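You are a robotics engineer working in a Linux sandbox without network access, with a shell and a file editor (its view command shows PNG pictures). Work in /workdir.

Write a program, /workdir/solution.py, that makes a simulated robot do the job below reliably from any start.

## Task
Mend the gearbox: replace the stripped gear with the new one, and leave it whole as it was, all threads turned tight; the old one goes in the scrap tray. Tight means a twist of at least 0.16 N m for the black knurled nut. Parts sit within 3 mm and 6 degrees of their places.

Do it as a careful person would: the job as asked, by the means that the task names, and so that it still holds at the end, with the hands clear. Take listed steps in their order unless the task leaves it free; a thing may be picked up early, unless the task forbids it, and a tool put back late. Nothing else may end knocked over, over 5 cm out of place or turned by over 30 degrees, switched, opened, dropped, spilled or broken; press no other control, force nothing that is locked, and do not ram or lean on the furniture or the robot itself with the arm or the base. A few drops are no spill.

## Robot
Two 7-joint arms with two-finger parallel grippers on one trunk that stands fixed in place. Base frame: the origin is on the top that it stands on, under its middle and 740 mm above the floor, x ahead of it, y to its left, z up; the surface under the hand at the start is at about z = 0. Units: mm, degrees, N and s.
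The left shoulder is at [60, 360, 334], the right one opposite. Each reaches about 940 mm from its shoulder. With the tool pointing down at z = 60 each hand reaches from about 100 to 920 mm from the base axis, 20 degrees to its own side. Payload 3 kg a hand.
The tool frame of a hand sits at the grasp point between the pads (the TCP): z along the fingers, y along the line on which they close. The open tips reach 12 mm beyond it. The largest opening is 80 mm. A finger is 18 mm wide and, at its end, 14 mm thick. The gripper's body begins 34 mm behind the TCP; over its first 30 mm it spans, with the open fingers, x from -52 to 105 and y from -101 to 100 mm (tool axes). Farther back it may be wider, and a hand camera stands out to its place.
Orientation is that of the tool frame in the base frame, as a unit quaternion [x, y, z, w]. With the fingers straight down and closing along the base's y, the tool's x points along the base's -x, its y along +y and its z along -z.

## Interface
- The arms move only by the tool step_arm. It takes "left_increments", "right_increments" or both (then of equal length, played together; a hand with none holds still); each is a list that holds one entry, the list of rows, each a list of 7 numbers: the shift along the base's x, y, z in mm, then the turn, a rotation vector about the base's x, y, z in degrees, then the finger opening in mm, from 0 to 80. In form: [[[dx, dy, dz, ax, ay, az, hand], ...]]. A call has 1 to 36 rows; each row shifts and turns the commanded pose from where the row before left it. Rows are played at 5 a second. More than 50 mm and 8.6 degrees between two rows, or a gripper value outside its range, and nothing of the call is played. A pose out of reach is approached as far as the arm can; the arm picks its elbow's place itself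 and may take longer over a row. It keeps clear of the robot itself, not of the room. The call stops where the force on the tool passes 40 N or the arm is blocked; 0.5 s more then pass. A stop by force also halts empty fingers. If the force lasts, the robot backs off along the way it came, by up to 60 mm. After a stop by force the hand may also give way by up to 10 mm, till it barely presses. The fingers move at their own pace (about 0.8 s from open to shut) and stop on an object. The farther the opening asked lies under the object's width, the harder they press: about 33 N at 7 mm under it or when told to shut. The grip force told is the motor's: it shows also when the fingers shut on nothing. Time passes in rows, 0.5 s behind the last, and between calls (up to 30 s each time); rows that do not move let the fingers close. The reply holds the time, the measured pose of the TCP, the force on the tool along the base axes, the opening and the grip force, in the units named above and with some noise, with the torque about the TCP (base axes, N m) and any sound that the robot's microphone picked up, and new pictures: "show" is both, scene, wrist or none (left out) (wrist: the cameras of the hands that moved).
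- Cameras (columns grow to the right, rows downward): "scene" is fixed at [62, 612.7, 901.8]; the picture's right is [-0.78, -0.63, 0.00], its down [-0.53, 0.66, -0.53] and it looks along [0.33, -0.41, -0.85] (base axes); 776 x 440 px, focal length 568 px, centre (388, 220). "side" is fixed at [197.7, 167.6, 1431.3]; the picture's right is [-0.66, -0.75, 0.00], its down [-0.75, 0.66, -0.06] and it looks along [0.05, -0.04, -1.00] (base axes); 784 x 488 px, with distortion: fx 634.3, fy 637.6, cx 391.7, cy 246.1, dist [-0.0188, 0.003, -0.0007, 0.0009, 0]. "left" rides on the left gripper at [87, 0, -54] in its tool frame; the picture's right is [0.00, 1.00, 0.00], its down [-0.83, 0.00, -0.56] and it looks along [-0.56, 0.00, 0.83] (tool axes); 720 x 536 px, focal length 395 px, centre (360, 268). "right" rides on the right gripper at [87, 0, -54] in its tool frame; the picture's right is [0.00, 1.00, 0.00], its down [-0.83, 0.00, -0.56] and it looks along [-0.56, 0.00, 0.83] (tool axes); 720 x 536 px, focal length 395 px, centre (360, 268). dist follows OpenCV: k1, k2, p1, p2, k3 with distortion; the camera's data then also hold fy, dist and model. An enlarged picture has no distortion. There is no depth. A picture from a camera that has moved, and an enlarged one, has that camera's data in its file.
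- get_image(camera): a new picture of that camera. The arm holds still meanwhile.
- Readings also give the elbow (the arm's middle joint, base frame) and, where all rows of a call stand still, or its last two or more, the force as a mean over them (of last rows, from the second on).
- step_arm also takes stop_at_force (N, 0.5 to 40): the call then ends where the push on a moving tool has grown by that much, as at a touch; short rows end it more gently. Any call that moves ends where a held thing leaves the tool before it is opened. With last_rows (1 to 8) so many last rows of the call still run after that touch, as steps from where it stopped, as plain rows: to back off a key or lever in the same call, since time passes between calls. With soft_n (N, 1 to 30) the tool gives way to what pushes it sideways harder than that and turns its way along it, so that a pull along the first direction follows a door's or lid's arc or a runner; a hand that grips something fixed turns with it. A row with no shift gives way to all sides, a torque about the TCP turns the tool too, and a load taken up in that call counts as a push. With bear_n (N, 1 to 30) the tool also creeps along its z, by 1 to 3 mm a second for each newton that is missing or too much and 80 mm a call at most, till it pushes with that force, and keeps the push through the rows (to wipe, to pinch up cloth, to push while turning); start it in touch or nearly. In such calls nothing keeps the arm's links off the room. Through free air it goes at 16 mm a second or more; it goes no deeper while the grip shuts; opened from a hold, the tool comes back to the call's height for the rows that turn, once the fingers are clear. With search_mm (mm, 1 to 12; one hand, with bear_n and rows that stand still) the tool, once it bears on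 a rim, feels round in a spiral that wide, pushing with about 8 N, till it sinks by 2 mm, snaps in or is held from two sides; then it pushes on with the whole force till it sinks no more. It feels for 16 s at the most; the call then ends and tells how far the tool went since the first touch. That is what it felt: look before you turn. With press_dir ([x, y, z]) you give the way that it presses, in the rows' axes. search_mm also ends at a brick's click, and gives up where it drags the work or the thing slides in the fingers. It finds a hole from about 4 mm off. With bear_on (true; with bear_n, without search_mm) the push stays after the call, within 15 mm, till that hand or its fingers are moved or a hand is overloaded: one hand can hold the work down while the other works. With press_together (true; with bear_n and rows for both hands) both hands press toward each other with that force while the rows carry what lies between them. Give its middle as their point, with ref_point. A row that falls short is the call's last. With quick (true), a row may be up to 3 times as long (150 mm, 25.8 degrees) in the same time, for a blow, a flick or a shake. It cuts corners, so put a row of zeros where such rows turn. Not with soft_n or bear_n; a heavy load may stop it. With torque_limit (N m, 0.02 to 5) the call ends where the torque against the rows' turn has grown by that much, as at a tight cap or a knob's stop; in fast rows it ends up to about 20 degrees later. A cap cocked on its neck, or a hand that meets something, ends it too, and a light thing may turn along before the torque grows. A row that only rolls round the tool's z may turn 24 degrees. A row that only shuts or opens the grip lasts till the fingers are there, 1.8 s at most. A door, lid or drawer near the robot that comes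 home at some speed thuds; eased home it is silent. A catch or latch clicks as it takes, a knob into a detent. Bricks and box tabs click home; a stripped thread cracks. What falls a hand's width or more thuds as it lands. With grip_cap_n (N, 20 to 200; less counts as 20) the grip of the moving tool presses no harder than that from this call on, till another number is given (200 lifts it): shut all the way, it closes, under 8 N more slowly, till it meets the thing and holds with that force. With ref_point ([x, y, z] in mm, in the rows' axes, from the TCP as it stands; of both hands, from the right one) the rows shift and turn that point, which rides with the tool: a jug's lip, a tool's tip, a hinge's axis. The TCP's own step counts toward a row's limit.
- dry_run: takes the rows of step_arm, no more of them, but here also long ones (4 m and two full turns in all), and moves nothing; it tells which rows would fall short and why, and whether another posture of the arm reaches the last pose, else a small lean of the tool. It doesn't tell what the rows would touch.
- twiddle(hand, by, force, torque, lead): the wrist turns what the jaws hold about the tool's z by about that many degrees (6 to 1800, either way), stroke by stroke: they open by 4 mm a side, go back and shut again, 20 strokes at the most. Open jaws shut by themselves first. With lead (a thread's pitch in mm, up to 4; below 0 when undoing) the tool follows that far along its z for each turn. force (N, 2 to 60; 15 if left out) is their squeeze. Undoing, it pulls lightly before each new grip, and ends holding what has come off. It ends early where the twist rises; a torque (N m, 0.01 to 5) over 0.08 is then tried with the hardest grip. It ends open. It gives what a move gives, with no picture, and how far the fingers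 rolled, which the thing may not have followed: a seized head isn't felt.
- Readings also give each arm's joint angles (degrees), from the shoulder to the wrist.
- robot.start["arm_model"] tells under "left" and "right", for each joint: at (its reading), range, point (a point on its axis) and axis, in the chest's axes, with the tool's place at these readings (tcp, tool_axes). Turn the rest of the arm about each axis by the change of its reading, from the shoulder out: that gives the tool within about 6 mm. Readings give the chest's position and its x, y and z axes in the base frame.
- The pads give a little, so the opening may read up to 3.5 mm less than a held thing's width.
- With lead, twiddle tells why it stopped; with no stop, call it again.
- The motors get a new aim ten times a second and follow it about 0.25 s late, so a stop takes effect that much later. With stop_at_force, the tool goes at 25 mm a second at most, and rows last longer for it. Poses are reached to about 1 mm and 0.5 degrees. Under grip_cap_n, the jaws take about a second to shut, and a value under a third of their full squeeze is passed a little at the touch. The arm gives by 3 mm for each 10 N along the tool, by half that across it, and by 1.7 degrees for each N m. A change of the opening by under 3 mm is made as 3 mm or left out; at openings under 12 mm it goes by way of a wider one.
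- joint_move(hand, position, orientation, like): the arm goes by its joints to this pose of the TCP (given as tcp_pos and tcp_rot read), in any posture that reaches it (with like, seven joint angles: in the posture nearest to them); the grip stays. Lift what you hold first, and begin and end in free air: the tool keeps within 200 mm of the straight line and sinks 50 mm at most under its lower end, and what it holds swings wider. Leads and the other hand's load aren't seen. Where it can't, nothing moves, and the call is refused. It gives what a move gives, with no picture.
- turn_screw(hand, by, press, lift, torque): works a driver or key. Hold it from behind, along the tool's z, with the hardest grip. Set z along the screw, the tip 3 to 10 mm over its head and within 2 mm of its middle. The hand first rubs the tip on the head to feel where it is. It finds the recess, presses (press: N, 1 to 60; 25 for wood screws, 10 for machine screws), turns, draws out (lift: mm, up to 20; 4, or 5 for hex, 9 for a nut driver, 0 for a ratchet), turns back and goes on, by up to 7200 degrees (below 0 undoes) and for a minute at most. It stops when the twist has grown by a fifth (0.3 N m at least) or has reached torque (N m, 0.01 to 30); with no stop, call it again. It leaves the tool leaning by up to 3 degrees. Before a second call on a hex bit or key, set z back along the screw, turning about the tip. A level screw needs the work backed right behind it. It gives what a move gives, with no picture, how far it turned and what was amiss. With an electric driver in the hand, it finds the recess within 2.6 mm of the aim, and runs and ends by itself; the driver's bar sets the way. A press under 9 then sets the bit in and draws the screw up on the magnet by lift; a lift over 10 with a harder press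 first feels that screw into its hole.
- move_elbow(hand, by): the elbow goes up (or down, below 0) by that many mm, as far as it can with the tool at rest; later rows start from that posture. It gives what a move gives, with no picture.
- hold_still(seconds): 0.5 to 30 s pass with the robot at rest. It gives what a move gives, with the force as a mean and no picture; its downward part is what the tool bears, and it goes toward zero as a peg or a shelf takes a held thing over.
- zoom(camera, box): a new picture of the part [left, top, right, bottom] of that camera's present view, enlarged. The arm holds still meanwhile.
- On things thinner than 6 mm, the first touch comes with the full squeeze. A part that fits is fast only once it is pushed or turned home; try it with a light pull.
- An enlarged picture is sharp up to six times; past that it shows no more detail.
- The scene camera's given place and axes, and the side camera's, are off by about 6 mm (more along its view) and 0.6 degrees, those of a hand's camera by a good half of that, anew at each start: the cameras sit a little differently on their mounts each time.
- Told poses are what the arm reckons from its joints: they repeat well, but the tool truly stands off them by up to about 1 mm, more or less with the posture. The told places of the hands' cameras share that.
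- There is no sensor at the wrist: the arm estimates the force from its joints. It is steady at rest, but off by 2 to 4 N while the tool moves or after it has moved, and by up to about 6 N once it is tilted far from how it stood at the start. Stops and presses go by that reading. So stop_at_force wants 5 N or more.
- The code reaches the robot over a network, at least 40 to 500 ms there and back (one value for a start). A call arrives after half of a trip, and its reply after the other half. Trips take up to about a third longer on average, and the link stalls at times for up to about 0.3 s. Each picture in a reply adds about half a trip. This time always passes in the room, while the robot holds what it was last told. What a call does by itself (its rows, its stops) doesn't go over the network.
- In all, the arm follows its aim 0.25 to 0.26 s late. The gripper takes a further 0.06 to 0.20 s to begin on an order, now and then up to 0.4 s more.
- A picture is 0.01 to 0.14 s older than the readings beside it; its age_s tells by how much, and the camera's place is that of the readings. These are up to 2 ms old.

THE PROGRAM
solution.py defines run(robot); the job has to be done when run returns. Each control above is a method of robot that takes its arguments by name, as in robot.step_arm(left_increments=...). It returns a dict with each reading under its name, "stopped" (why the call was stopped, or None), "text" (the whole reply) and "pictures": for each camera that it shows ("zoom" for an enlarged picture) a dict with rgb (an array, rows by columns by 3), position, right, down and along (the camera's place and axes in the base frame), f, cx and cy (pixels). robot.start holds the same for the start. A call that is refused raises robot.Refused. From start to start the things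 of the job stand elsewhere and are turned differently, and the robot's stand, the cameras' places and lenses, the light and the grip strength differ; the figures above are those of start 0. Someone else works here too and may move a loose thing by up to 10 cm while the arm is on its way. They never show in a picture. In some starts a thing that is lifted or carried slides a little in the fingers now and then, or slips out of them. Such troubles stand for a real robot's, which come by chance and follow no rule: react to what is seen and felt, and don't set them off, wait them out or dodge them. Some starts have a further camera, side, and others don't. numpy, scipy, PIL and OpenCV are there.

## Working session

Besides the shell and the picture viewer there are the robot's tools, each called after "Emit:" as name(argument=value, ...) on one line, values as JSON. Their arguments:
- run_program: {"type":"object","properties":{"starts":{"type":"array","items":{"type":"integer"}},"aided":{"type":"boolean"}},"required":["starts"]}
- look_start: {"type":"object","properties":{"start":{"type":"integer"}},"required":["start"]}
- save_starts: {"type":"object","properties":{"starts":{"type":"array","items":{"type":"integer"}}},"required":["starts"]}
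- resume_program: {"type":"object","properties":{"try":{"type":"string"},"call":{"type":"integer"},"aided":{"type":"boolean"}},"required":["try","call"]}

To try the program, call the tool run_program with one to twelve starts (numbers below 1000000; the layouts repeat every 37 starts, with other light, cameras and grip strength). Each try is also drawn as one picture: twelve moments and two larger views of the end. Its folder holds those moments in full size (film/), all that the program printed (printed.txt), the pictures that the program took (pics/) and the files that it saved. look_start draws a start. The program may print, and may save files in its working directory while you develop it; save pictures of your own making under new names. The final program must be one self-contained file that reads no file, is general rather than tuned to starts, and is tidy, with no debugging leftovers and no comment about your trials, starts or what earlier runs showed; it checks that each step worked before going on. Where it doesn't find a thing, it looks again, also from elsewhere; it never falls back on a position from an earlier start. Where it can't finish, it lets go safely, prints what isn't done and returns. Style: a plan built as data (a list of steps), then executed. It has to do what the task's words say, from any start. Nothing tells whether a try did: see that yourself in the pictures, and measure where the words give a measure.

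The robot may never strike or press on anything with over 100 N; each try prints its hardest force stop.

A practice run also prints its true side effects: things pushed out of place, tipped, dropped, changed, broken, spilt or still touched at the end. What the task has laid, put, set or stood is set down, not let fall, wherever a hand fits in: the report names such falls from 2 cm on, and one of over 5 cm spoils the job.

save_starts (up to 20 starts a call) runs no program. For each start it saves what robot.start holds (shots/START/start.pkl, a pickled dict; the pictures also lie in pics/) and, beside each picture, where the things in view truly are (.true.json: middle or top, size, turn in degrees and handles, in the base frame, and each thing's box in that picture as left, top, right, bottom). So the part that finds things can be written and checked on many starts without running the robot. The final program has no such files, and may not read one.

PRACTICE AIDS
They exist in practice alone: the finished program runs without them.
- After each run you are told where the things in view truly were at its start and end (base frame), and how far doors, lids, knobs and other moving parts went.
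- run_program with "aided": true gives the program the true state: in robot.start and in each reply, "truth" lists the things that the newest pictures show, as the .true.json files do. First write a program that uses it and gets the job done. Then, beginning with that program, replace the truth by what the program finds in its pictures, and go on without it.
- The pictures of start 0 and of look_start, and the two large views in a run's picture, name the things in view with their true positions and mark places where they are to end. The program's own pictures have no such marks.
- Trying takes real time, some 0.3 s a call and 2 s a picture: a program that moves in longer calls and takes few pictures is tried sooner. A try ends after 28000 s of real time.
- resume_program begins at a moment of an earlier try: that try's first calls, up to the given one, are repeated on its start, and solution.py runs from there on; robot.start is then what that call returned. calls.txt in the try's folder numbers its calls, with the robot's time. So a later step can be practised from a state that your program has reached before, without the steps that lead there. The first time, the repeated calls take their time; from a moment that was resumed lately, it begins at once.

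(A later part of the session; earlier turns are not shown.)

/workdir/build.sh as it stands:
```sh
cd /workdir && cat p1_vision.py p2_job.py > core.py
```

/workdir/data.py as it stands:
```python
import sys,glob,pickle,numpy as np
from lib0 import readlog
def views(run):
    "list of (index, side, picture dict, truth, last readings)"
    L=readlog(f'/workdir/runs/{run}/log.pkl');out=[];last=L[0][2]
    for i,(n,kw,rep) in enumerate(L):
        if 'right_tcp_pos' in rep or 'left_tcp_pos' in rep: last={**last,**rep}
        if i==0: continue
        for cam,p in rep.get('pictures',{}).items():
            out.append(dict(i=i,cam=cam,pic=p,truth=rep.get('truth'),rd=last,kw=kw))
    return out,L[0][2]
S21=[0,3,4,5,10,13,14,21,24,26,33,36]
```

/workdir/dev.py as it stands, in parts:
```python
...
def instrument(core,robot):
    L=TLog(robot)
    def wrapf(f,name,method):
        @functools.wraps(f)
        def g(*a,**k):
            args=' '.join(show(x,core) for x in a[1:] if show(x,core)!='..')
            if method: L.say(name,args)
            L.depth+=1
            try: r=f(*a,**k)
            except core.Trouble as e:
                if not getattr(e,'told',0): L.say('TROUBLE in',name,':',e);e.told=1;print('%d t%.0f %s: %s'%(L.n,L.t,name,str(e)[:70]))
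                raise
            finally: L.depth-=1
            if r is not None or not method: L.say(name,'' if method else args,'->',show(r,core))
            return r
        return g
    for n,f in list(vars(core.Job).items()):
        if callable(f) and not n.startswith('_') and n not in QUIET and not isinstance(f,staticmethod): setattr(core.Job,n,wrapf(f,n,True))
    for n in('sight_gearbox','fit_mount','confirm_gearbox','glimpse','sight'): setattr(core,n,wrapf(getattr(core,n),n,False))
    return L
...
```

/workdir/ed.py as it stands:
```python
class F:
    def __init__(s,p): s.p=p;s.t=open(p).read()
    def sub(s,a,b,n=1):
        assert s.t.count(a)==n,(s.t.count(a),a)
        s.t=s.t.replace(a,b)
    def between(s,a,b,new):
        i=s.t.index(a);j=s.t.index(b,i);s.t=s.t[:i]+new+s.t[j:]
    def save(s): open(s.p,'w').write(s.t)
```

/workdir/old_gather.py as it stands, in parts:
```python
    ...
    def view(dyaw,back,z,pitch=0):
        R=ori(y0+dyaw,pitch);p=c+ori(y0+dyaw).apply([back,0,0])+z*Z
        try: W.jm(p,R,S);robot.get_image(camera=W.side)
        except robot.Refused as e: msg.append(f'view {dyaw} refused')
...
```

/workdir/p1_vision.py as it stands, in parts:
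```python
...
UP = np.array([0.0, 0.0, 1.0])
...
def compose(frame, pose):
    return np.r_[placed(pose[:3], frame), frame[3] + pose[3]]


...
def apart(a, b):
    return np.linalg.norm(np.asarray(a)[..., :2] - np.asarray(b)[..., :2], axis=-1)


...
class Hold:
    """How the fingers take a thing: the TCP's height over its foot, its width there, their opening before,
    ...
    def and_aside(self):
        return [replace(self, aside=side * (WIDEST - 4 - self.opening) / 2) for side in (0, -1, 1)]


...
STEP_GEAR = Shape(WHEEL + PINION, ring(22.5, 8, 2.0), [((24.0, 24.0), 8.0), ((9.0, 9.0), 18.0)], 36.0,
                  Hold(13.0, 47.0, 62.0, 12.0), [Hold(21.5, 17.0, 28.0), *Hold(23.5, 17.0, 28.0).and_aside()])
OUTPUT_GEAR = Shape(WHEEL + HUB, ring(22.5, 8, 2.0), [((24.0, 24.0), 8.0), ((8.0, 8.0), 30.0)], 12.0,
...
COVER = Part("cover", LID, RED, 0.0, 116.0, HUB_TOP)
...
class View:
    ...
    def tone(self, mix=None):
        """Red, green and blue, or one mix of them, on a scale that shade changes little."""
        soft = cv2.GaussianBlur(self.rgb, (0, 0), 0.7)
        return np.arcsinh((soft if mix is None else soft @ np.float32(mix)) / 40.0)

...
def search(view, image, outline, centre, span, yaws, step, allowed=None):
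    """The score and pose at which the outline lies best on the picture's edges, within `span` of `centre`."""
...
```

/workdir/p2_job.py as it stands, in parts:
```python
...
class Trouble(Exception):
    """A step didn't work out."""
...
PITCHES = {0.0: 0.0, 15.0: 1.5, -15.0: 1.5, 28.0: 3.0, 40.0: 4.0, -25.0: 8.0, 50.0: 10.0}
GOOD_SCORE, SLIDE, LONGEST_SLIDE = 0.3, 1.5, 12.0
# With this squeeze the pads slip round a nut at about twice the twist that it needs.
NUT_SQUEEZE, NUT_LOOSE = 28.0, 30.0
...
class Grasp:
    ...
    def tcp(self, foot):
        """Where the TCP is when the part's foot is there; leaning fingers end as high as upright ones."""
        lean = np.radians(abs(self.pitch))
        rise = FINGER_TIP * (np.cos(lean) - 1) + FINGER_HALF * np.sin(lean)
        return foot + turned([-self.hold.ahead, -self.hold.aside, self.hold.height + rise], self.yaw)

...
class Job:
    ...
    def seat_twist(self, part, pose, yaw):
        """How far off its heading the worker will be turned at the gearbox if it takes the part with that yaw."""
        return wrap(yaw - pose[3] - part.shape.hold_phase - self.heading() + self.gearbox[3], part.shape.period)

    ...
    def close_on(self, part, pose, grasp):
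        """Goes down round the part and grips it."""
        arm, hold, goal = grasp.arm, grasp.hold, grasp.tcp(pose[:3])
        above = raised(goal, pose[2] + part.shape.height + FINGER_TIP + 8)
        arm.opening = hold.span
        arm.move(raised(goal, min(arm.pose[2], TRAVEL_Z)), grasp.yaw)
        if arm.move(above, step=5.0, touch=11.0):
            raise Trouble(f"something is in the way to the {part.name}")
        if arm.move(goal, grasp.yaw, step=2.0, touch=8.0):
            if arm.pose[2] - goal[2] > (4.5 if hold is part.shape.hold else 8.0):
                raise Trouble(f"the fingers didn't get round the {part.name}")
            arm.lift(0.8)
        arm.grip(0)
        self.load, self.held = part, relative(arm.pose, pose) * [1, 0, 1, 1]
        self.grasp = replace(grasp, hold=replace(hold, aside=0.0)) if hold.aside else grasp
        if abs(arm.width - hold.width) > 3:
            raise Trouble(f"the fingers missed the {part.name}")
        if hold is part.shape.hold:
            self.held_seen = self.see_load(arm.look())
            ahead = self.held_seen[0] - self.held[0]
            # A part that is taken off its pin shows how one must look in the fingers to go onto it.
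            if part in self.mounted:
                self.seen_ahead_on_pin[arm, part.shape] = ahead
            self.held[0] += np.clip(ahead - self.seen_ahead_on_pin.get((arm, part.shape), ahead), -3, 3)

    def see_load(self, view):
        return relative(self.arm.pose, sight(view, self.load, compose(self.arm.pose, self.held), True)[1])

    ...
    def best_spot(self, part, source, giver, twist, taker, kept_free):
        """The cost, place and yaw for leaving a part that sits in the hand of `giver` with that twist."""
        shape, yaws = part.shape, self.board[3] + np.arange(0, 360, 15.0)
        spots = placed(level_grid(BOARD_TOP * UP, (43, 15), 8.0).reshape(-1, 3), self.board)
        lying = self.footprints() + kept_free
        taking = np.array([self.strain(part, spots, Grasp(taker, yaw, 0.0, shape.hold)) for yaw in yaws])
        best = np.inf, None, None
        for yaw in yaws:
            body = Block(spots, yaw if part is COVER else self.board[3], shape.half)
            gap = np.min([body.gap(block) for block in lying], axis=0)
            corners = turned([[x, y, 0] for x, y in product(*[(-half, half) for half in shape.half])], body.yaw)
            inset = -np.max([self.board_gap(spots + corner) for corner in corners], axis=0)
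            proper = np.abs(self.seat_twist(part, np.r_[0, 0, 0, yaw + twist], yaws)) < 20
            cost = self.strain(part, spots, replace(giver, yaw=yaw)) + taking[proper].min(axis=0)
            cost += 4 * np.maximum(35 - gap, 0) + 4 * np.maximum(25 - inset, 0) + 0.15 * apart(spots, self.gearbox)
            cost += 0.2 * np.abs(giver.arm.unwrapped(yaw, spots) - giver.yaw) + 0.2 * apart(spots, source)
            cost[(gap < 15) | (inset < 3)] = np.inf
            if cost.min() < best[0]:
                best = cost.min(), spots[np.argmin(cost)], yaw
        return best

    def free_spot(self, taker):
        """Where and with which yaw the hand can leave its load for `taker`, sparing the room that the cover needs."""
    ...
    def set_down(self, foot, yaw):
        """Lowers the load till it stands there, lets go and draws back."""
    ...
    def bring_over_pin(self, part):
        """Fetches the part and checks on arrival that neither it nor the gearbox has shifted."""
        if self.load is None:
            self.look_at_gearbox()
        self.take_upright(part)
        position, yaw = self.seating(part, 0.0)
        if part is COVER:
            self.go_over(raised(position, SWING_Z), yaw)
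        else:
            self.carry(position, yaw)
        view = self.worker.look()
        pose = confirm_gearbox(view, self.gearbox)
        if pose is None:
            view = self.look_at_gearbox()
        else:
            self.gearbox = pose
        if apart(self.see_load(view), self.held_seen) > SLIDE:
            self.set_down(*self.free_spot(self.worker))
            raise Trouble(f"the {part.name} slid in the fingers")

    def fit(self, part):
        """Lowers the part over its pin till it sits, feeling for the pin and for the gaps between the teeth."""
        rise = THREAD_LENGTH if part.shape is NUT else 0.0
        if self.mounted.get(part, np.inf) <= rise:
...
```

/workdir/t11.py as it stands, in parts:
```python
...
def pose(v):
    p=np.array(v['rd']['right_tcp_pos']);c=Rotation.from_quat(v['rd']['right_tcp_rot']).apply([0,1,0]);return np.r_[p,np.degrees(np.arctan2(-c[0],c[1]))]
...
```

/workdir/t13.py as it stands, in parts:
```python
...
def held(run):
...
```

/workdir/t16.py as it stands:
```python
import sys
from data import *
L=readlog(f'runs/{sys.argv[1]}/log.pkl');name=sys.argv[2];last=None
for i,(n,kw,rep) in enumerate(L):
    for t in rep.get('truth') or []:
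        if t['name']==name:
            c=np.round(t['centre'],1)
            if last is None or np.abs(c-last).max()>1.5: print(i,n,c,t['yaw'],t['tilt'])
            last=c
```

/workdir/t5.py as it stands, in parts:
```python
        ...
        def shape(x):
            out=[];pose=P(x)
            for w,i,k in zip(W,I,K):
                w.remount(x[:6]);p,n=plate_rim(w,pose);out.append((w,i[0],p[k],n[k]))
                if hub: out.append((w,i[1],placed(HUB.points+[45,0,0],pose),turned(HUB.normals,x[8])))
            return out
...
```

```bash
cd /workdir; awk '$1>=248 && $1<=300' runs/040_start159/trace.txt | cut -c1-190; python3 t16.py 040_start159 "stripped gear" | tail -30
```

```text
 248  499.9      . l step [  0.6   0.6 -29.9  -0.1] p [310.1, -22.1, 185.4] F [0.1, 0.1, 1.0] Mz -0.04 op 54.5   
 249  499.9      sight_gearbox [331.7 -61.5   0.  299. ] 8 3 -> [331.6 -61.8   0.  299. ]
 249  499.9     look_at_gearbox  -> ..
 249  499.9     close_on stripped gear [324.4 -48.6  85.  299. ] <left y-61 p0 h13/0>
 250  501.0      . l step [ 13.4 -26.4  -0.6   0.2] p [324.0, -48.3, 184.7] F [0.7, 0.8, 0.3] Mz 0.0 op 62.5   
 251  504.4      . l step [  0.4  -0.3 -61.7   0. ] 11.0 p [324.1, -48.0, 123.3] F [0.3, -0.3, 2.7] Mz 0.0 op 62.5   
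 252  507.8      . l step [  0.3  -0.6 -25.3  -0.2] 8.0 p [324.1, -48.1, 99.2] F [0.2, 1.5, 1.3] Mz -0.05 op 62.5   
 253  509.1      . l step [0. 0. 0. 0.] p [324.2, -48.0, 99.1] F [0.1, 1.4, 1.4] Mz -0.06 op 46.3   
 254  509.1      sight stripped gear [325.3 -48.7  84.8 299. ] True -> (0.23, [324.  -48.7  84.8 299. ])
 254  509.1     draw_off stripped gear
 255  513.3      . l step [ 0.   0.  39.5  0. ] 9.0 p [324.2, -47.9, 138.3] F [-0.2, 0.3, 0.2] Mz -0.25 op 46.3   
 255  513.3     draw_off  -> True
 255  513.3   carry [ 410.5 -266.5   16. ] 225.00
 256  514.8    . l step [ 0.   0.  30.8  0. ] p [323.9, -47.7, 169.9] F [0.8, 0.1, -0.3] Mz -0.06 op 46.3   
 257  518.5    . l step [  86.6 -218.8   -0.8  -73.7] p [411.5, -265.8, 168.6] F [0.3, 0.6, 1.7] Mz -0.02 op 29.4  ng left the tool; the commanded pose is now the measured one heard: thud
 257  518.5    TROUBLE in carry : stopped in row 17 (left hand): the held thing left the tool; the commanded pose is now the measured one
 257  518.5  recover 
 258  519.9   . l step [0. 0. 0. 0.] p [411.7, -266.3, 168.9] F [-0.3, 0.6, 0.6] Mz 0.07 op 33.0   
 259  520.8   . l step [ 0.   0.  16.1  0. ] p [411.5, -265.6, 184.8] F [-0.2, 0.6, 0.1] Mz -0.03 op 33.0   
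 259  520.8   locate stripped gear
 259  520.8    scan stripped gear ()
 260  522.0     . l step [ 0.   0.  30.2  0. ] p [411.6, -265.3, 214.7] F [0.8, 0.1, 1.1] Mz -0.02 op 33.0   
 261  525.2     . l join  p [379.8, 599.7, 449.9] F [1.4, 0.2, 0.9] Mz -0.02 op 33.0 [-35 -29  -1 130  -1  79 -36]  
 262  527.9     . r join  p [329.6, 50.6, 520.0] F [-1.1, -2.0, 1.3] Mz 0.02 op 80.0 [ 70  -6 -17  96  10  98  54]  
 263  527.9     glimpse stripped gear [346.5  27.5  12. ] (200.00, 410.00) -> (0.67, [ 386.5 -262.5   12.     0. ])
 263  527.9    scan  -> [ 386.5 -262.5   12.     0. ]
 263  527.9  discard stripped gear
 263  527.9   take_upright stripped gear
 263  527.9    take stripped gear
 263  527.9     find stripped gear
 263  527.9      choose_grasp stripped gear
 263  527.9      choose_grasp  -> <left y-192 p0 h21.5/0>
 264  531.6      . r join  p [340.0, -350.4, 700.0] F [-0.4, -0.8, 0.3] Mz -0.05 op 80.0 [  2 -32   0  93   0 120   2]  
 265  535.9      . l join  p [387.3, -262.1, 214.7] F [0.8, 0.7, 0.4] Mz 0.02 op 33.0 [  60   34    3   88   -2   58 -129]  
 266  537.8      . l step [ -0.8  -0.4 -49.7  -0.2] p [385.2, -263.1, 166.0] F [0.9, 1.0, 2.7] Mz 0.07 op 80.0   
 267  537.8      make_out stripped gear [ 386.5 -262.5   16. ]
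 267  537.8       glimpse stripped gear [ 386.5 -262.5   16. ] 14 None -> (0.79, [ 382.5 -260.5   16.     0. ])
 267  537.8       sight stripped gear [ 382.5 -260.5   16.     0. ] -> (0.66, [ 383.  -261.    16.    10.1])
 267  537.8      make_out  -> [ 383.  -261.    16.    10.1]
 267  537.8      choose_grasp stripped gear <left y-192 p0 h21.5/0>
 267  537.8      choose_grasp  -> <left y-190 p0 h21.5/0>
 267  537.8     find  -> <left y-190 p0 h21.5/0>
 267  537.8     close_on stripped gear [ 383.  -261.    16.    10.1] <left y-190 p0 h21.5/0>
 268  539.4      . l step [-2.3  3.5  0.   2.4] p [383.2, -259.1, 165.8] F [0.2, 0.9, 1.2] Mz 0.06 op 27.9   
 269  544.8      . l step [  -0.2   -1.9 -111.8    0. ] 11.0 p [383.8, -261.6, 52.7] F [0.3, 0.8, 2.0] Mz -0.09 op 27.9   
 270  547.2      . l step [ -0.8   0.6 -15.2  -0.1] 8.0 p [382.4, -260.9, 37.6] F [0.3, 0.3, 1.2] Mz -0.08 op 27.9   
 271  548.4      . l step [0. 0. 0. 0.] p [382.4, -260.9, 37.6] F [0.5, 0.3, 1.6] Mz -0.07 op 16.6   
 271  548.4    free_spot left
 271  548.4    free_spot  -> ([ 298.5 -244.5   12. ], 210.00)
 271  548.4    set_down [ 298.5 -244.5   12. ] 210.00
 271  548.4     carry [ 297.9 -244.8   33.6] 210.00
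 272  550.5      . l step [  0.    0.  147.4   0. ] p [382.5, -261.0, 185.5] F [-0.4, 0.2, 0.7] Mz 0.0 op 16.6   
 273  552.3      . l step [-84.6  16.2  -0.5  39.9] p [298.5, -244.4, 184.8] F [0.1, 0.6, 0.6] Mz 0.13 op 16.6   
 274  558.9     . l step [  -0.6   -0.4 -142.2    0. ] 11.0 p [297.9, -244.4, 42.3] F [-0.4, 0.7, 1.2] Mz -0.02 op 16.6   
 275  562.1     . l step [  0.   -0.4 -17.7   0. ] 7.0 p [297.7, -244.8, 34.0] F [1.2, 1.4, 1.9] Mz -0.15 op 16.6  ose now lies on the row's line, as far along as the tool got 
 276  563.1     . l step [0.  0.  1.2 0. ] p [297.7, -244.9, 34.7] F [0.9, 1.2, 0.2] Mz -0.15 op 16.6   
 276  563.1     release 
 277  564.3      . l step [0. 0. 0. 0.] p [297.7, -244.9, 34.7] F [0.9, 1.3, 0.2] Mz -0.16 op 24.6   
 278  566.3     . l step [  0.    0.  150.3   0. ] p [298.4, -244.7, 185.7] F [1.1, 1.3, 1.1] Mz -0.15 op 24.6   
 278  566.3    take stripped gear
 278  566.3     find stripped gear
 278  566.3      choose_grasp stripped gear
 278  566.3      choose_grasp  -> <left y-166 p0 h13/0>
 279  567.8      . l step [ -0.1   0.1 -20.7 -16.1] p [297.9, -244.6, 164.7] F [0.3, 1.0, 1.4] Mz 0.02 op 80.0   
 280  567.8      make_out stripped gear [ 298.3 -244.6   12. ]
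 280  567.8       glimpse stripped gear [ 298.3 -244.6   12. ] 14 None -> (0.81, [ 298.3 -244.6   12.     0. ])
 280  567.8       sight stripped gear [ 298.3 -244.6   12.     0. ] -> (0.62, [ 297.8 -245.1   12.    14.2])
 280  567.8      make_out  -> [ 297.8 -245.1   12.    14.2]
 280  567.8      choose_grasp stripped gear <left y-166 p0 h13/0>
 280  567.8      choose_grasp  -> <left y-166 p0 h13/0>
 280  567.8     find  -> <left y-166 p0 h13/0>
 280  567.8     close_on stripped gear [ 297.8 -245.1   12.    14.2] <left y-166 p0 h13/0>
 281  569.2      . l step [-0.4  0.6  0.   0.5] p [297.7, -244.7, 164.8] F [0.4, 1.0, 1.6] Mz 0.03 op 62.0   
 282  574.6      . l step [   0.1   -0.4 -114.8    0. ] 11.0 p [298.1, -244.5, 49.6] F [1.1, 1.0, 0.8] Mz 0.0 op 62.0   
 283  578.0      . l step [ -0.3  -0.6 -24.6  -0.1] 8.0 p [298.1, -244.2, 25.5] F [0.6, 0.7, 1.1] Mz 0.02 op 62.0   
 284  579.4      . l step [0. 0. 0. 0.] p [298.1, -244.2, 25.6] F [0.5, 0.7, 1.3] Mz -0.01 op 46.3   
 285  579.4      sight stripped gear [ 298.  -245.4   12.2   14.2] True -> (0.43, [ 298.5 -244.1   12.2   13.6])
 285  579.4   carry [ 410.5 -266.5   16. ] 225.00
 286  581.7    . l step [  0.    0.  142.8   0. ] p [297.5, -244.2, 168.2] F [-0.7, 0.7, 0.4] Mz -0.05 op 46.3   
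 287  583.5    . l step [113.  -22.3   0.4  30.6] p [411.6, -266.3, 168.4] F [-0.1, 0.9, 1.6] Mz 0.01 op 46.3   
 288  583.5   set_down [ 412.5 -264.5   16. ] 225.00
 288  583.5    carry [ 412.8 -264.2   29.6] 225.00
 289  585.0     . l step [1.  3.  0.2 0.3] p [411.5, -263.9, 169.2] F [-0.6, -0.1, 0.4] Mz 0.0 op 46.3   
 290  591.2    . l step [   1.3   -0.3 -130.6    0. ] 11.0 p [412.1, -264.2, 39.2] F [0.2, 0.9, 0.2] Mz 0.08 op 46.3   
 291  594.5    . l step [  0.7   0.  -18.6   0. ] 7.0 p [412.0, -264.6, 29.8] F [-0.6, 0.7, 1.2] Mz 0.0 op 46.3  ose now lies on the row's line, as far along as the tool got 
 292  595.5    . l step [0.  0.  1.2 0. ] p [412.0, -264.0, 30.5] F [0.8, 0.7, 0.6] Mz -0.04 op 46.3   
 292  595.5    release 
 293  596.7     . l step [0. 0. 0. 0.] p [412.0, -264.0, 30.4] F [1.0, 0.6, 0.8] Mz -0.04 op 54.3   
 294  598.7    . l step [  0.    0.  154.6   0. ] p [411.9, -263.5, 185.7] F [-0.8, 0.4, 0.0] Mz -0.13 op 54.3   
 294  598.7  fit new gear
 294  598.7   bring_over_pin new gear
 294  598.7    look_at_gearbox 
 295  599.6     . l step [ 0.   0.  29.3  0. ] p [411.5, -263.6, 214.9] F [0.8, 1.6, 1.4] Mz -0.09 op 54.3   
 296  602.1     . l join  p [310.3, -22.1, 214.7] F [-0.2, 0.2, 0.5] Mz -0.16 op 54.3 [ 59  -5  -2 144   0  41  -4]  
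 297  603.1     . l step [ -0.5  -0.3 -29.7   0.2] p [309.4, -23.2, 185.3] F [-0.1, 1.2, 1.1] Mz -0.21 op 54.3   
 298  603.1     sight_gearbox [331.6 -61.8   0.  299. ] 8 3 -> [331.7 -61.6   0.  299. ]
 298  603.1    look_at_gearbox  -> ..
 298  603.1    take_upright new gear
 298  603.1     take new gear
 298  603.1      find new gear
 298  603.1       choose_grasp new gear
 298  603.1       choose_grasp  -> <left y-48 p0 h13/0>
 299  604.3       . l step [ 0.   0.  29.5  0. ] p [309.4, -22.4, 215.1] F [0.1, 0.0, 0.8] Mz -0.15 op 80.0   
 300  606.7       . l join  p [402.2, 235.7, 214.6] F [-0.1, 0.4, 1.4] Mz -0.05 op 80.0 [ -2 -23  24 160  13  42 -38]  
0 start [325. -48.  94.] -61.0 0
255 step_arm [324. -48. 134.] -61.0 0
256 step_arm [324. -48. 165.] -61.0 0
257 step_arm [ 383. -261.   25.] -134.0 0
272 step_arm [ 383. -262.  173.] -134.0 0
273 step_arm [ 299. -245.  172.] -94.0 0
274 step_arm [ 298. -245.   29.] -94.0 0
275 step_arm [ 298. -246.   21.] -94.0 0
286 step_arm [ 297. -245.  164.] -94.0 0
287 step_arm [ 411. -267.  164.] -64.0 0
289 step_arm [ 412. -265.  165.] -63.0 0
290 step_arm [ 412. -265.   34.] -63.0 0
291 step_arm [ 412. -265.   25.] -63.0 0
```

```bash
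cd /workdir; cat t36.py; python3 t36.py 035 038 039 040 2>&1 | cut -c1-200 | tail -50
```

```text
import glob,re,numpy as np,pickle
from core import *
np.set_printoptions(precision=0,suppress=True,linewidth=200)
def load(f):
    F=open(f,'rb');out=[]
    while 1:
        try: x=pickle.load(F)
        except EOFError: return out
        if isinstance(x,tuple) and len(x)==3: x[2].pop('pictures',None);out.append(x)
import sys
for f in sorted(sum((glob.glob('runs/%s*/log.pkl'%a) for a in sys.argv[1:]),[])):
    L=load(f);tg=w=0;pg=np.zeros(3)
    for i,(n,kw,rep) in enumerate(L):
        if 'grip_cap_n' in kw and n=='step_arm':
            h='left' if 'left_increments' in kw else 'right'
            if kw[h+'_increments'][0][0][6]==0: tg=rep['t'];pg=np.array(rep[h+'_tcp_pos']);w=rep[h+'_opening']
        if 'left the tool' in (rep.get('stopped') or ''):
            h='left' if 'left_increments' in kw else 'right';p=np.array(rep[h+'_tcp_pos'])
            T0=L[i-1][2].get('truth') or [];T=next((x[2]['truth'] for x in L[i:] if x[2].get('truth')),[])
            g=[t for t in T if t['name']=='gearbox frame']
            q=relative(np.r_[g[0]['centre'],g[0]['yaw']],np.r_[p,0])[:2] if g else ''
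            c=min((t for t in T if 'centre' in t and ('gear' in t['name'] or 'nut' in t['name']) and 'gearbox' not in t['name']),key=lambda t:apart(t['centre'],p),default=None)
            print(f[5:17],i,'dt%.0f'%(rep['t']-tg),'w%.0f'%w,'from z%.0f'%pg[2],'d%.0f'%apart(p,pg),'z%.0f'%p[2],'rel',q,c and (c['name'][:12],round(apart(c['centre'],p)),c['centre'][2],c.get('tilt')))
035_start114 79 dt13 w26 from z146 d158 z70 rel [  96. -157.] ('black knurle', 1, 20.0, 0)
035_start117 202 dt2 w45 from z129 d0 z150 rel [-0.  0.] ('clear gear c', 1, 120.0, 0)
035_start117 474 dt4 w26 from z28 d123 z185 rel [83.  5.] ('yellow outpu', 37, 119.0, 0)
038_start135 317 dt3 w16 from z37 d70 z185 rel [-269. -229.] ('green gear', 40, 21.0, 0)
038_start136 233 dt2 w47 from z24 d1 z142 rel [-143.  -96.] ('new gear', 0, 21.0, 0)
038_start136 321 dt2 w45 from z25 d0 z136 rel [ 135. -118.] ('clear gear c', 5, 16.0, 0)
038_start141 311 dt2 w46 from z25 d1 z121 rel [-235.  -18.] ('clear gear c', 4, 16.0, 0)
038_start141 342 dt2 w46 from z25 d1 z169 rel [-234.  -19.] ('clear gear c', 0, 16.0, 0)
039_start134 216 dt14 w47 from z108 d171 z59 rel [158.  93.] ('green gear', 1, 21.0, 0)
039_start134 250 dt4 w47 from z25 d144 z186 rel [44.  2.] ('new gear', 46, 84.0, 175)
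039_start137 235 dt10 w46 from z100 d267 z186 rel [-181.  208.] ('stripped gea', 30, 25.0, 10)
039_start146 26 dt9 w16 from z36 d139 z186 rel [ 58. -99.] ('new gear', 16, 21.0, 0)
039_start146 38 dt2 w16 from z33 d0 z151 rel [  45. -105.] ('new gear', 1, 21.0, 0)
039_start147 360 dt2 w45 from z25 d0 z129 rel [-188.   86.] ('clear gear c', 0, 16.0, 0)
039_start151 352 dt8 w46 from z25 d97 z200 rel [142. -10.] ('clear gear c', 34, 98.0, 60)
039_start174 218 dt8 w47 from z107 d348 z185 rel [-266.  204.] ('green gear', 20, 21.0, 0)
040_start152 95 dt15 w26 from z145 d129 z154 rel [186.  76.] ('black knurle', 1, 20.0, 0)
040_start154 165 dt17 w26 from z146 d125 z56 rel [-165.   93.] ('black knurle', 1, 20.0, 0)
040_start155 205 dt8 w45 from z129 d207 z168 rel [-177. -106.] ('clear gear c', 3, 16.0, 0)
040_start157 238 dt16 w47 from z98 d290 z54 rel [209. 185.] ('stripped gea', 3, 25.0, 0)
040_start159 98 dt12 w26 from z146 d282 z124 rel [-122.  194.] ('black knurle', 1, 20.0, 0)
040_start159 257 dt9 w46 from z99 d235 z169 rel [218. -29.] ('stripped gea', 29, 25.0, 0)
040_start159 311 dt8 w46 from z24 d205 z167 rel [-30. 136.] ('yellow outpu', 32, 27.0, 0)
040_start160 331 dt10 w46 from z25 d1 z132 rel [-143.  122.] ('clear gear c', 1, 16.0, 0)
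040_start162 185 dt11 w45 from z129 d232 z99 rel [-231.  -18.] ('clear gear c', 1, 16.0, 0)
040_start162 281 dt14 w47 from z25 d95 z168 rel [-330.  -23.] ('new gear', 25, 22.0, 174)
```

```bash
cd /workdir; cat > e66.py <<'E'
from ed import F
f=F('p1_vision.py')
f.sub('''                  Hold(13.0, 47.0, 62.0, 12.0), [Hold(21.5, 17.0, 28.0), *Hold(23.5, 17.0, 28.0).and_aside()])''',
'''                  Hold(20.6, 17.0, 32.0, 36.0), [Hold(21.0, 17.0, 28.0), *Hold(23.5, 17.0, 28.0).and_aside()])''')
f.t+='''

def sight_sunk(view, part, pose, deepest):
    """The score with which the part shows straight under that pose, and how far under it."""
    image, turns = view.tone(), pose[3] + np.arange(-3, 3.1, 1.5)
    return max((search(view, image, part.shape.outline, pose - [0, 0, depth, 0], 0.7, turns, 0.7)[0], depth)
               for depth in np.arange(0, deepest, 0.5))
'''
f.save()
f=F('p2_job.py')
f.sub('''            proper = np.abs(self.seat_twist(part, np.r_[0, 0, 0, yaw + twist], yaws)) < 20
''','''            proper = np.abs(self.seat_twist(part, np.r_[0, 0, 0, yaw + twist], yaws)) < 8
''')
f.sub('''        arm, hold, goal = grasp.arm, grasp.hold, grasp.tcp(pose[:3])
''','''        arm, hold, goal = grasp.arm, grasp.hold, grasp.tcp(pose[:3])
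        if part is COVER and part in self.mounted:
            goal -= COVER_OVERREACH * UP
''')
f.sub('''GOOD_SCORE, SLIDE, LONGEST_SLIDE = 0.3, 1.5, 12.0
''','''GOOD_SCORE, FAINT_SCORE, SLIDE, LONGEST_SLIDE = 0.3, 0.16, 1.5, 12.0
# On the gearbox the fingers can reach past the cover's lower face, which gives a surer hold.
COVER_OVERREACH = 4.0
''')
f.sub('''        """Fetches the part and checks on arrival that neither it nor the gearbox has shifted."""''',
'''        """Fetches the part and sees on arrival whether it or the gearbox has shifted."""''')
f.sub('''        if apart(self.see_load(view), self.held_seen) > SLIDE:
            self.set_down(*self.free_spot(self.worker))
            raise Trouble(f"the {part.name} slid in the fingers")
''','''        if apart(self.see_load(view), self.held_seen) > SLIDE:
            score, depth = sight_sunk(view, part, compose(self.worker.pose, self.held_seen), LONGEST_SLIDE)
            if score < FAINT_SCORE:
                self.set_down(*self.free_spot(self.worker))
                raise Trouble(f"the {part.name} sits askew in the fingers")
            self.held[2] = self.held_seen[2] - max(depth - 1.0, 0.0)
''')
f.save()
E
python3 e66.py; sh build.sh; sed -i "s/'confirm_gearbox','glimpse','sight'/'confirm_gearbox','glimpse','sight','sight_sunk'/" dev.py; cat t8.py | head -50; cat solution.py
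```

```text
# offline planning over all layouts
import pickle,time,sys,cv2
from core import *
from t9 import *
from multiprocessing import Pool
np.set_printoptions(precision=0,suppress=True,linewidth=200)
def plan(s):
    J=setup(s);t0=time.time();o=[J.worker.side[0]];im=draw(J)
    try:
        G=J.choose_grasp(NEW_GEAR);p=J.loose[NEW_GEAR]
        o.append('%s h%d p%d y%d c%d'%(G.arm.side[0],G.hold.height,G.pitch,wrap(G.yaw-G.arm.bearing(p)),J.clearance(NEW_GEAR,p[:3],G)))
        if G.hold is not NEW_GEAR.shape.hold or G.arm is not J.worker:
            a=J.arm=G.arm;a.pitch=G.pitch;a.pose=np.r_[p[:3],G.yaw];del J.loose[NEW_GEAR];J.load=NEW_GEAR;J.grasp=G;J.held=np.r_[0,0,0,p[3]-G.yaw]
            f,y=J.free_spot(J.worker);o.append('st%d c%d'%(apart(f,p),J.clearance(NEW_GEAR,f,replace(G,yaw=y))));J.loose[NEW_GEAR]=np.r_[f,y+J.held[3]]
        a=J.arm=J.worker;a.pitch=0
        for part in (OUTPUT_NUT,MOTOR_NUT,COVER,YELLOW_GEAR,GREEN_GEAR):
            a.pose=np.r_[seat_of(part,J.gearbox)[:3],J.heading()];J.load=part;J.grasp=Grasp(a,0.,0.,part.shape.hold);del J.mounted[part];J.held=np.r_[0,0,0,J.gearbox[3]-a.pose[3]-part.shape.hold_phase]
            f,y=J.free_spot(a);o.append('%d/r%d/c%d'%(apart(f,a.pose),apart(f,a.shoulder),J.clearance(part,f,Grasp(a,y,0.,part.shape.hold))));J.loose[part]=np.r_[f,y+J.held[3]]
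        im=draw(J)
        o.append('tray %.0f %.0f |'%(J.tray_spot(OLD_GEAR,a)[0],J.tray_spot(OLD_GEAR,J.other(a))[0]))
        for part in (NEW_GEAR,GREEN_GEAR,YELLOW_GEAR,COVER,MOTOR_NUT,OUTPUT_NUT):
            G=J.choose_grasp(part);o.append('%s%d'%('' if G.arm is a and not G.pitch else '!',J.clearance(part,J.loose[part][:3],G)));del J.loose[part]
    except Trouble as e: o.append(str(e))
    return s,o+['%.1fs'%(time.time()-t0)],im[40:460,80:1040]
with Pool(2) as P: out=P.map(plan,range(37))
for s,o,im in out: print(s,*o)
mont([im for _,_,im in out[:20]],4,'v/m.png',480)
import sys;sys.path.insert(0,'/workdir')
from dev import main as run
```

```bash
cd /workdir; time python3 t8.py
```

```text
0 r l h21 p40 y-25 c24 st174 c29 176/r480/c25 131/r742/c28 189/r372/c28 122/r419/c20 145/r477/c14 tray 9 9 | 12 14 20 28 28 25 3.8s
1 r l h21 p40 y-15 c25 st447 c26 152/r442/c25 128/r665/c25 241/r687/c26 116/r474/c22 180/r620/c19 tray 9 9 | 33 19 22 26 25 25 3.3s
2 r l h21 p40 y22 c15 st293 c32 137/r357/c26 107/r627/c25 191/r681/c24 188/r328/c20 273/r760/c27 tray 9 9 | 35 27 14 24 25 29 4.1s
3 r r h20 p0 y31 c65 135/r465/c31 185/r527/c25 240/r431/c26 153/r437/c30 278/r348/c26 tray 9 9 | 19 26 35 26 25 31 2.9s
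4 r r h20 p0 y-75 c13 97/r369/c25 312/r394/c24 219/r698/c40 145/r459/c23 190/r628/c26 tray 9 9 | 13 26 23 40 15 25 2.6s
5 r l h21 p40 y-1 c63 st201 c23 357/r685/c46 100/r512/c23 196/r581/c25 123/r534/c18 384/r764/c38 tray 9 9 | 14 38 19 25 23 57 3.9s
6 r r h21 p-15 y79 c16 st239 c39 99/r396/c26 125/r703/c25 226/r708/c25 137/r353/c27 139/r497/c33 tray 9 9 | 32 33 17 25 25 26 3.6s
7 r l h21 p40 y20 c14 st372 c20 177/r514/c25 132/r706/c24 207/r670/c34 112/r463/c23 112/r438/c25 tray 9 9 | 25 25 23 34 24 25 4.2s
8 l l h20 p0 y-37 c12 144/r518/c26 140/r428/c24 233/r368/c59 129/r597/c26 407/r359/c26 tray 9 9 | 12 26 11 59 24 26 2.8s
9 l l h21 p40 y-8 c28 st457 c26 141/r605/c24 268/r364/c24 229/r348/c25 122/r535/c24 263/r670/c25 tray 9 9 | 4 25 18 25 24 24 3.3s
10 r r h20 p0 y-179 c3 127/r383/c30 207/r452/c23 205/r642/c31 129/r502/c25 209/r441/c24 tray 9 9 | 10 24 25 31 23 30 3.0s
11 l l h21 p40 y16 c48 st180 c32 284/r440/c30 99/r329/c23 204/r366/c21 124/r504/c24 164/r640/c25 tray 9 9 | 34 18 24 21 21 32 3.6s
12 l l h20 p0 y-51 c36 336/r410/c32 296/r362/c26 194/r392/c30 145/r644/c24 117/r562/c27 tray 9 9 | 36 27 25 30 26 32 3.2s
13 l l h21 p28 y-14 c86 st99 c25 268/r427/c29 182/r412/c27 195/r352/c24 123/r665/c24 107/r438/c27 tray 9 9 | 32 27 19 24 27 27 3.8s
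14 l l h21 p40 y-8 c67 st138 c27 130/r589/c24 268/r372/c24 230/r342/c25 131/r509/c24 108/r351/c25 tray 9 9 | 49 25 14 25 24 24 3.7s
15 r r h21 p-15 y34 c38 st135 c36 97/r362/c25 261/r440/c28 213/r669/c28 112/r411/c28 213/r690/c23 tray 9 9 | 27 23 14 28 28 25 4.0s
16 l l h21 p40 y-15 c38 st162 c23 472/r363/c24 243/r373/c24 220/r367/c17 111/r473/c26 113/r398/c21 tray 9 9 | 34 21 26 17 24 24 3.6s
17 r r h23 p-15 y123 c14 st117 c27 103/r424/c25 331/r386/c28 199/r369/c25 221/r717/c29 308/r365/c24 tray 9 9 | 12 24 29 25 17 25 4.6s
18 r r h20 p0 y-48 c9 102/r447/c28 338/r397/c43 221/r363/c45 291/r373/c27 131/r576/c31 tray 9 9 | 9 31 27 45 43 28 3.0s
19 l l h21 p40 y4 c55 st179 c24 163/r499/c24 96/r343/c25 206/r373/c26 126/r584/c27 413/r360/c26 tray 9 9 | 31 26 5 31 23 15 3.6s
20 r r h20 p0 y-68 c25 102/r361/c23 248/r368/c25 213/r727/c25 112/r437/c26 141/r454/c18 tray 9 9 | 25 18 19 25 25 18 3.0s
21 r r h20 p0 y65 c6 255/r708/c27 252/r520/c24 215/r367/c25 147/r630/c27 157/r359/c25 tray 9 9 | 6 25 27 25 24 27 3.2s
22 r l h21 p40 y11 c65 st95 c25 262/r641/c24 203/r710/c31 244/r688/c23 117/r459/c16 176/r554/c24 tray 9 9 | 20 24 16 23 87 24 4.1s
23 r r h20 p0 y-40 c8 97/r421/c25 131/r712/c25 215/r722/c29 134/r369/c27 182/r476/c29 tray 9 9 | 8 29 21 29 25 24 2.7s
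24 l l h21 p40 y-6 c108 st171 c32 154/r408/c27 189/r359/c27 191/r414/c33 118/r648/c26 236/r323/c36 tray 9 9 | 35 37 26 33 27 27 3.8s
25 r r h20 p0 y47 c14 172/r463/c28 125/r707/c22 181/r342/c19 127/r371/c22 149/r425/c16 tray 9 9 | 13 16 18 19 22 28 3.5s
26 l l h21 p40 y-6 c28 st103 c28 101/r669/c27 286/r385/c28 206/r403/c24 136/r641/c24 168/r665/c20 tray 7 9 | 33 20 20 25 28 27 3.9s
27 r l h23 p40 y6 c12 st137 c50 172/r514/c24 131/r707/c22 207/r678/c26 127/r440/c26 160/r335/c24 tray 9 9 | 51 20 16 28 22 17 3.9s
28 l l h21 p40 y9 c44 st121 c27 135/r619/c24 171/r347/c24 189/r355/c27 140/r588/c28 387/r367/c26 tray 9 9 | 31 12 28 27 24 24 3.8s
29 r l h21 p40 y-20 c19 st47 c26 126/r386/c28 122/r621/c25 234/r698/c17 111/r449/c24 133/r512/c29 tray 9 9 | 34 29 17 25 26 28 3.3s
30 r r h20 p0 y28 c55 128/r364/c24 119/r599/c24 239/r709/c28 123/r435/c27 153/r516/c26 tray 9 9 | 37 26 27 28 24 24 2.7s
31 l l h21 p28 y18 c17 st429 c28 128/r659/c28 250/r390/c24 202/r373/c33 219/r311/c29 115/r488/c28 tray 9 9 | 13 28 28 33 24 28 3.6s
32 r r h20 p0 y-65 c32 97/r424/c25 287/r452/c27 197/r391/c29 210/r716/c24 222/r357/c24 tray 9 9 | 32 15 24 29 27 24 2.9s
33 l l h21 p40 y18 c23 st263 c24 144/r491/c29 269/r361/c26 216/r366/c30 127/r569/c26 104/r465/c17 tray 9 9 | 20 17 14 30 26 29 3.6s
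34 r r h20 p0 y-52 c27 97/r402/c27 107/r710/c30 194/r358/c36 172/r593/c30 210/r672/c27 tray 9 9 | 27 27 30 36 30 27 2.9s
35 r l h21 p28 y12 c20 st277 c25 160/r531/c27 99/r748/c24 202/r399/c25 162/r606/c26 172/r505/c16 tray 9 9 | 32 16 18 33 24 27 4.1s
36 r l h21 p40 y-19 c27 st434 c26 149/r467/c31 194/r513/c15 207/r706/c25 131/r566/c26 145/r346/c15 tray 9 9 | 22 15 26 25 15 15 3.7s
real	1m7.471s
user	2m7.760s
sys	0m0.333s
```

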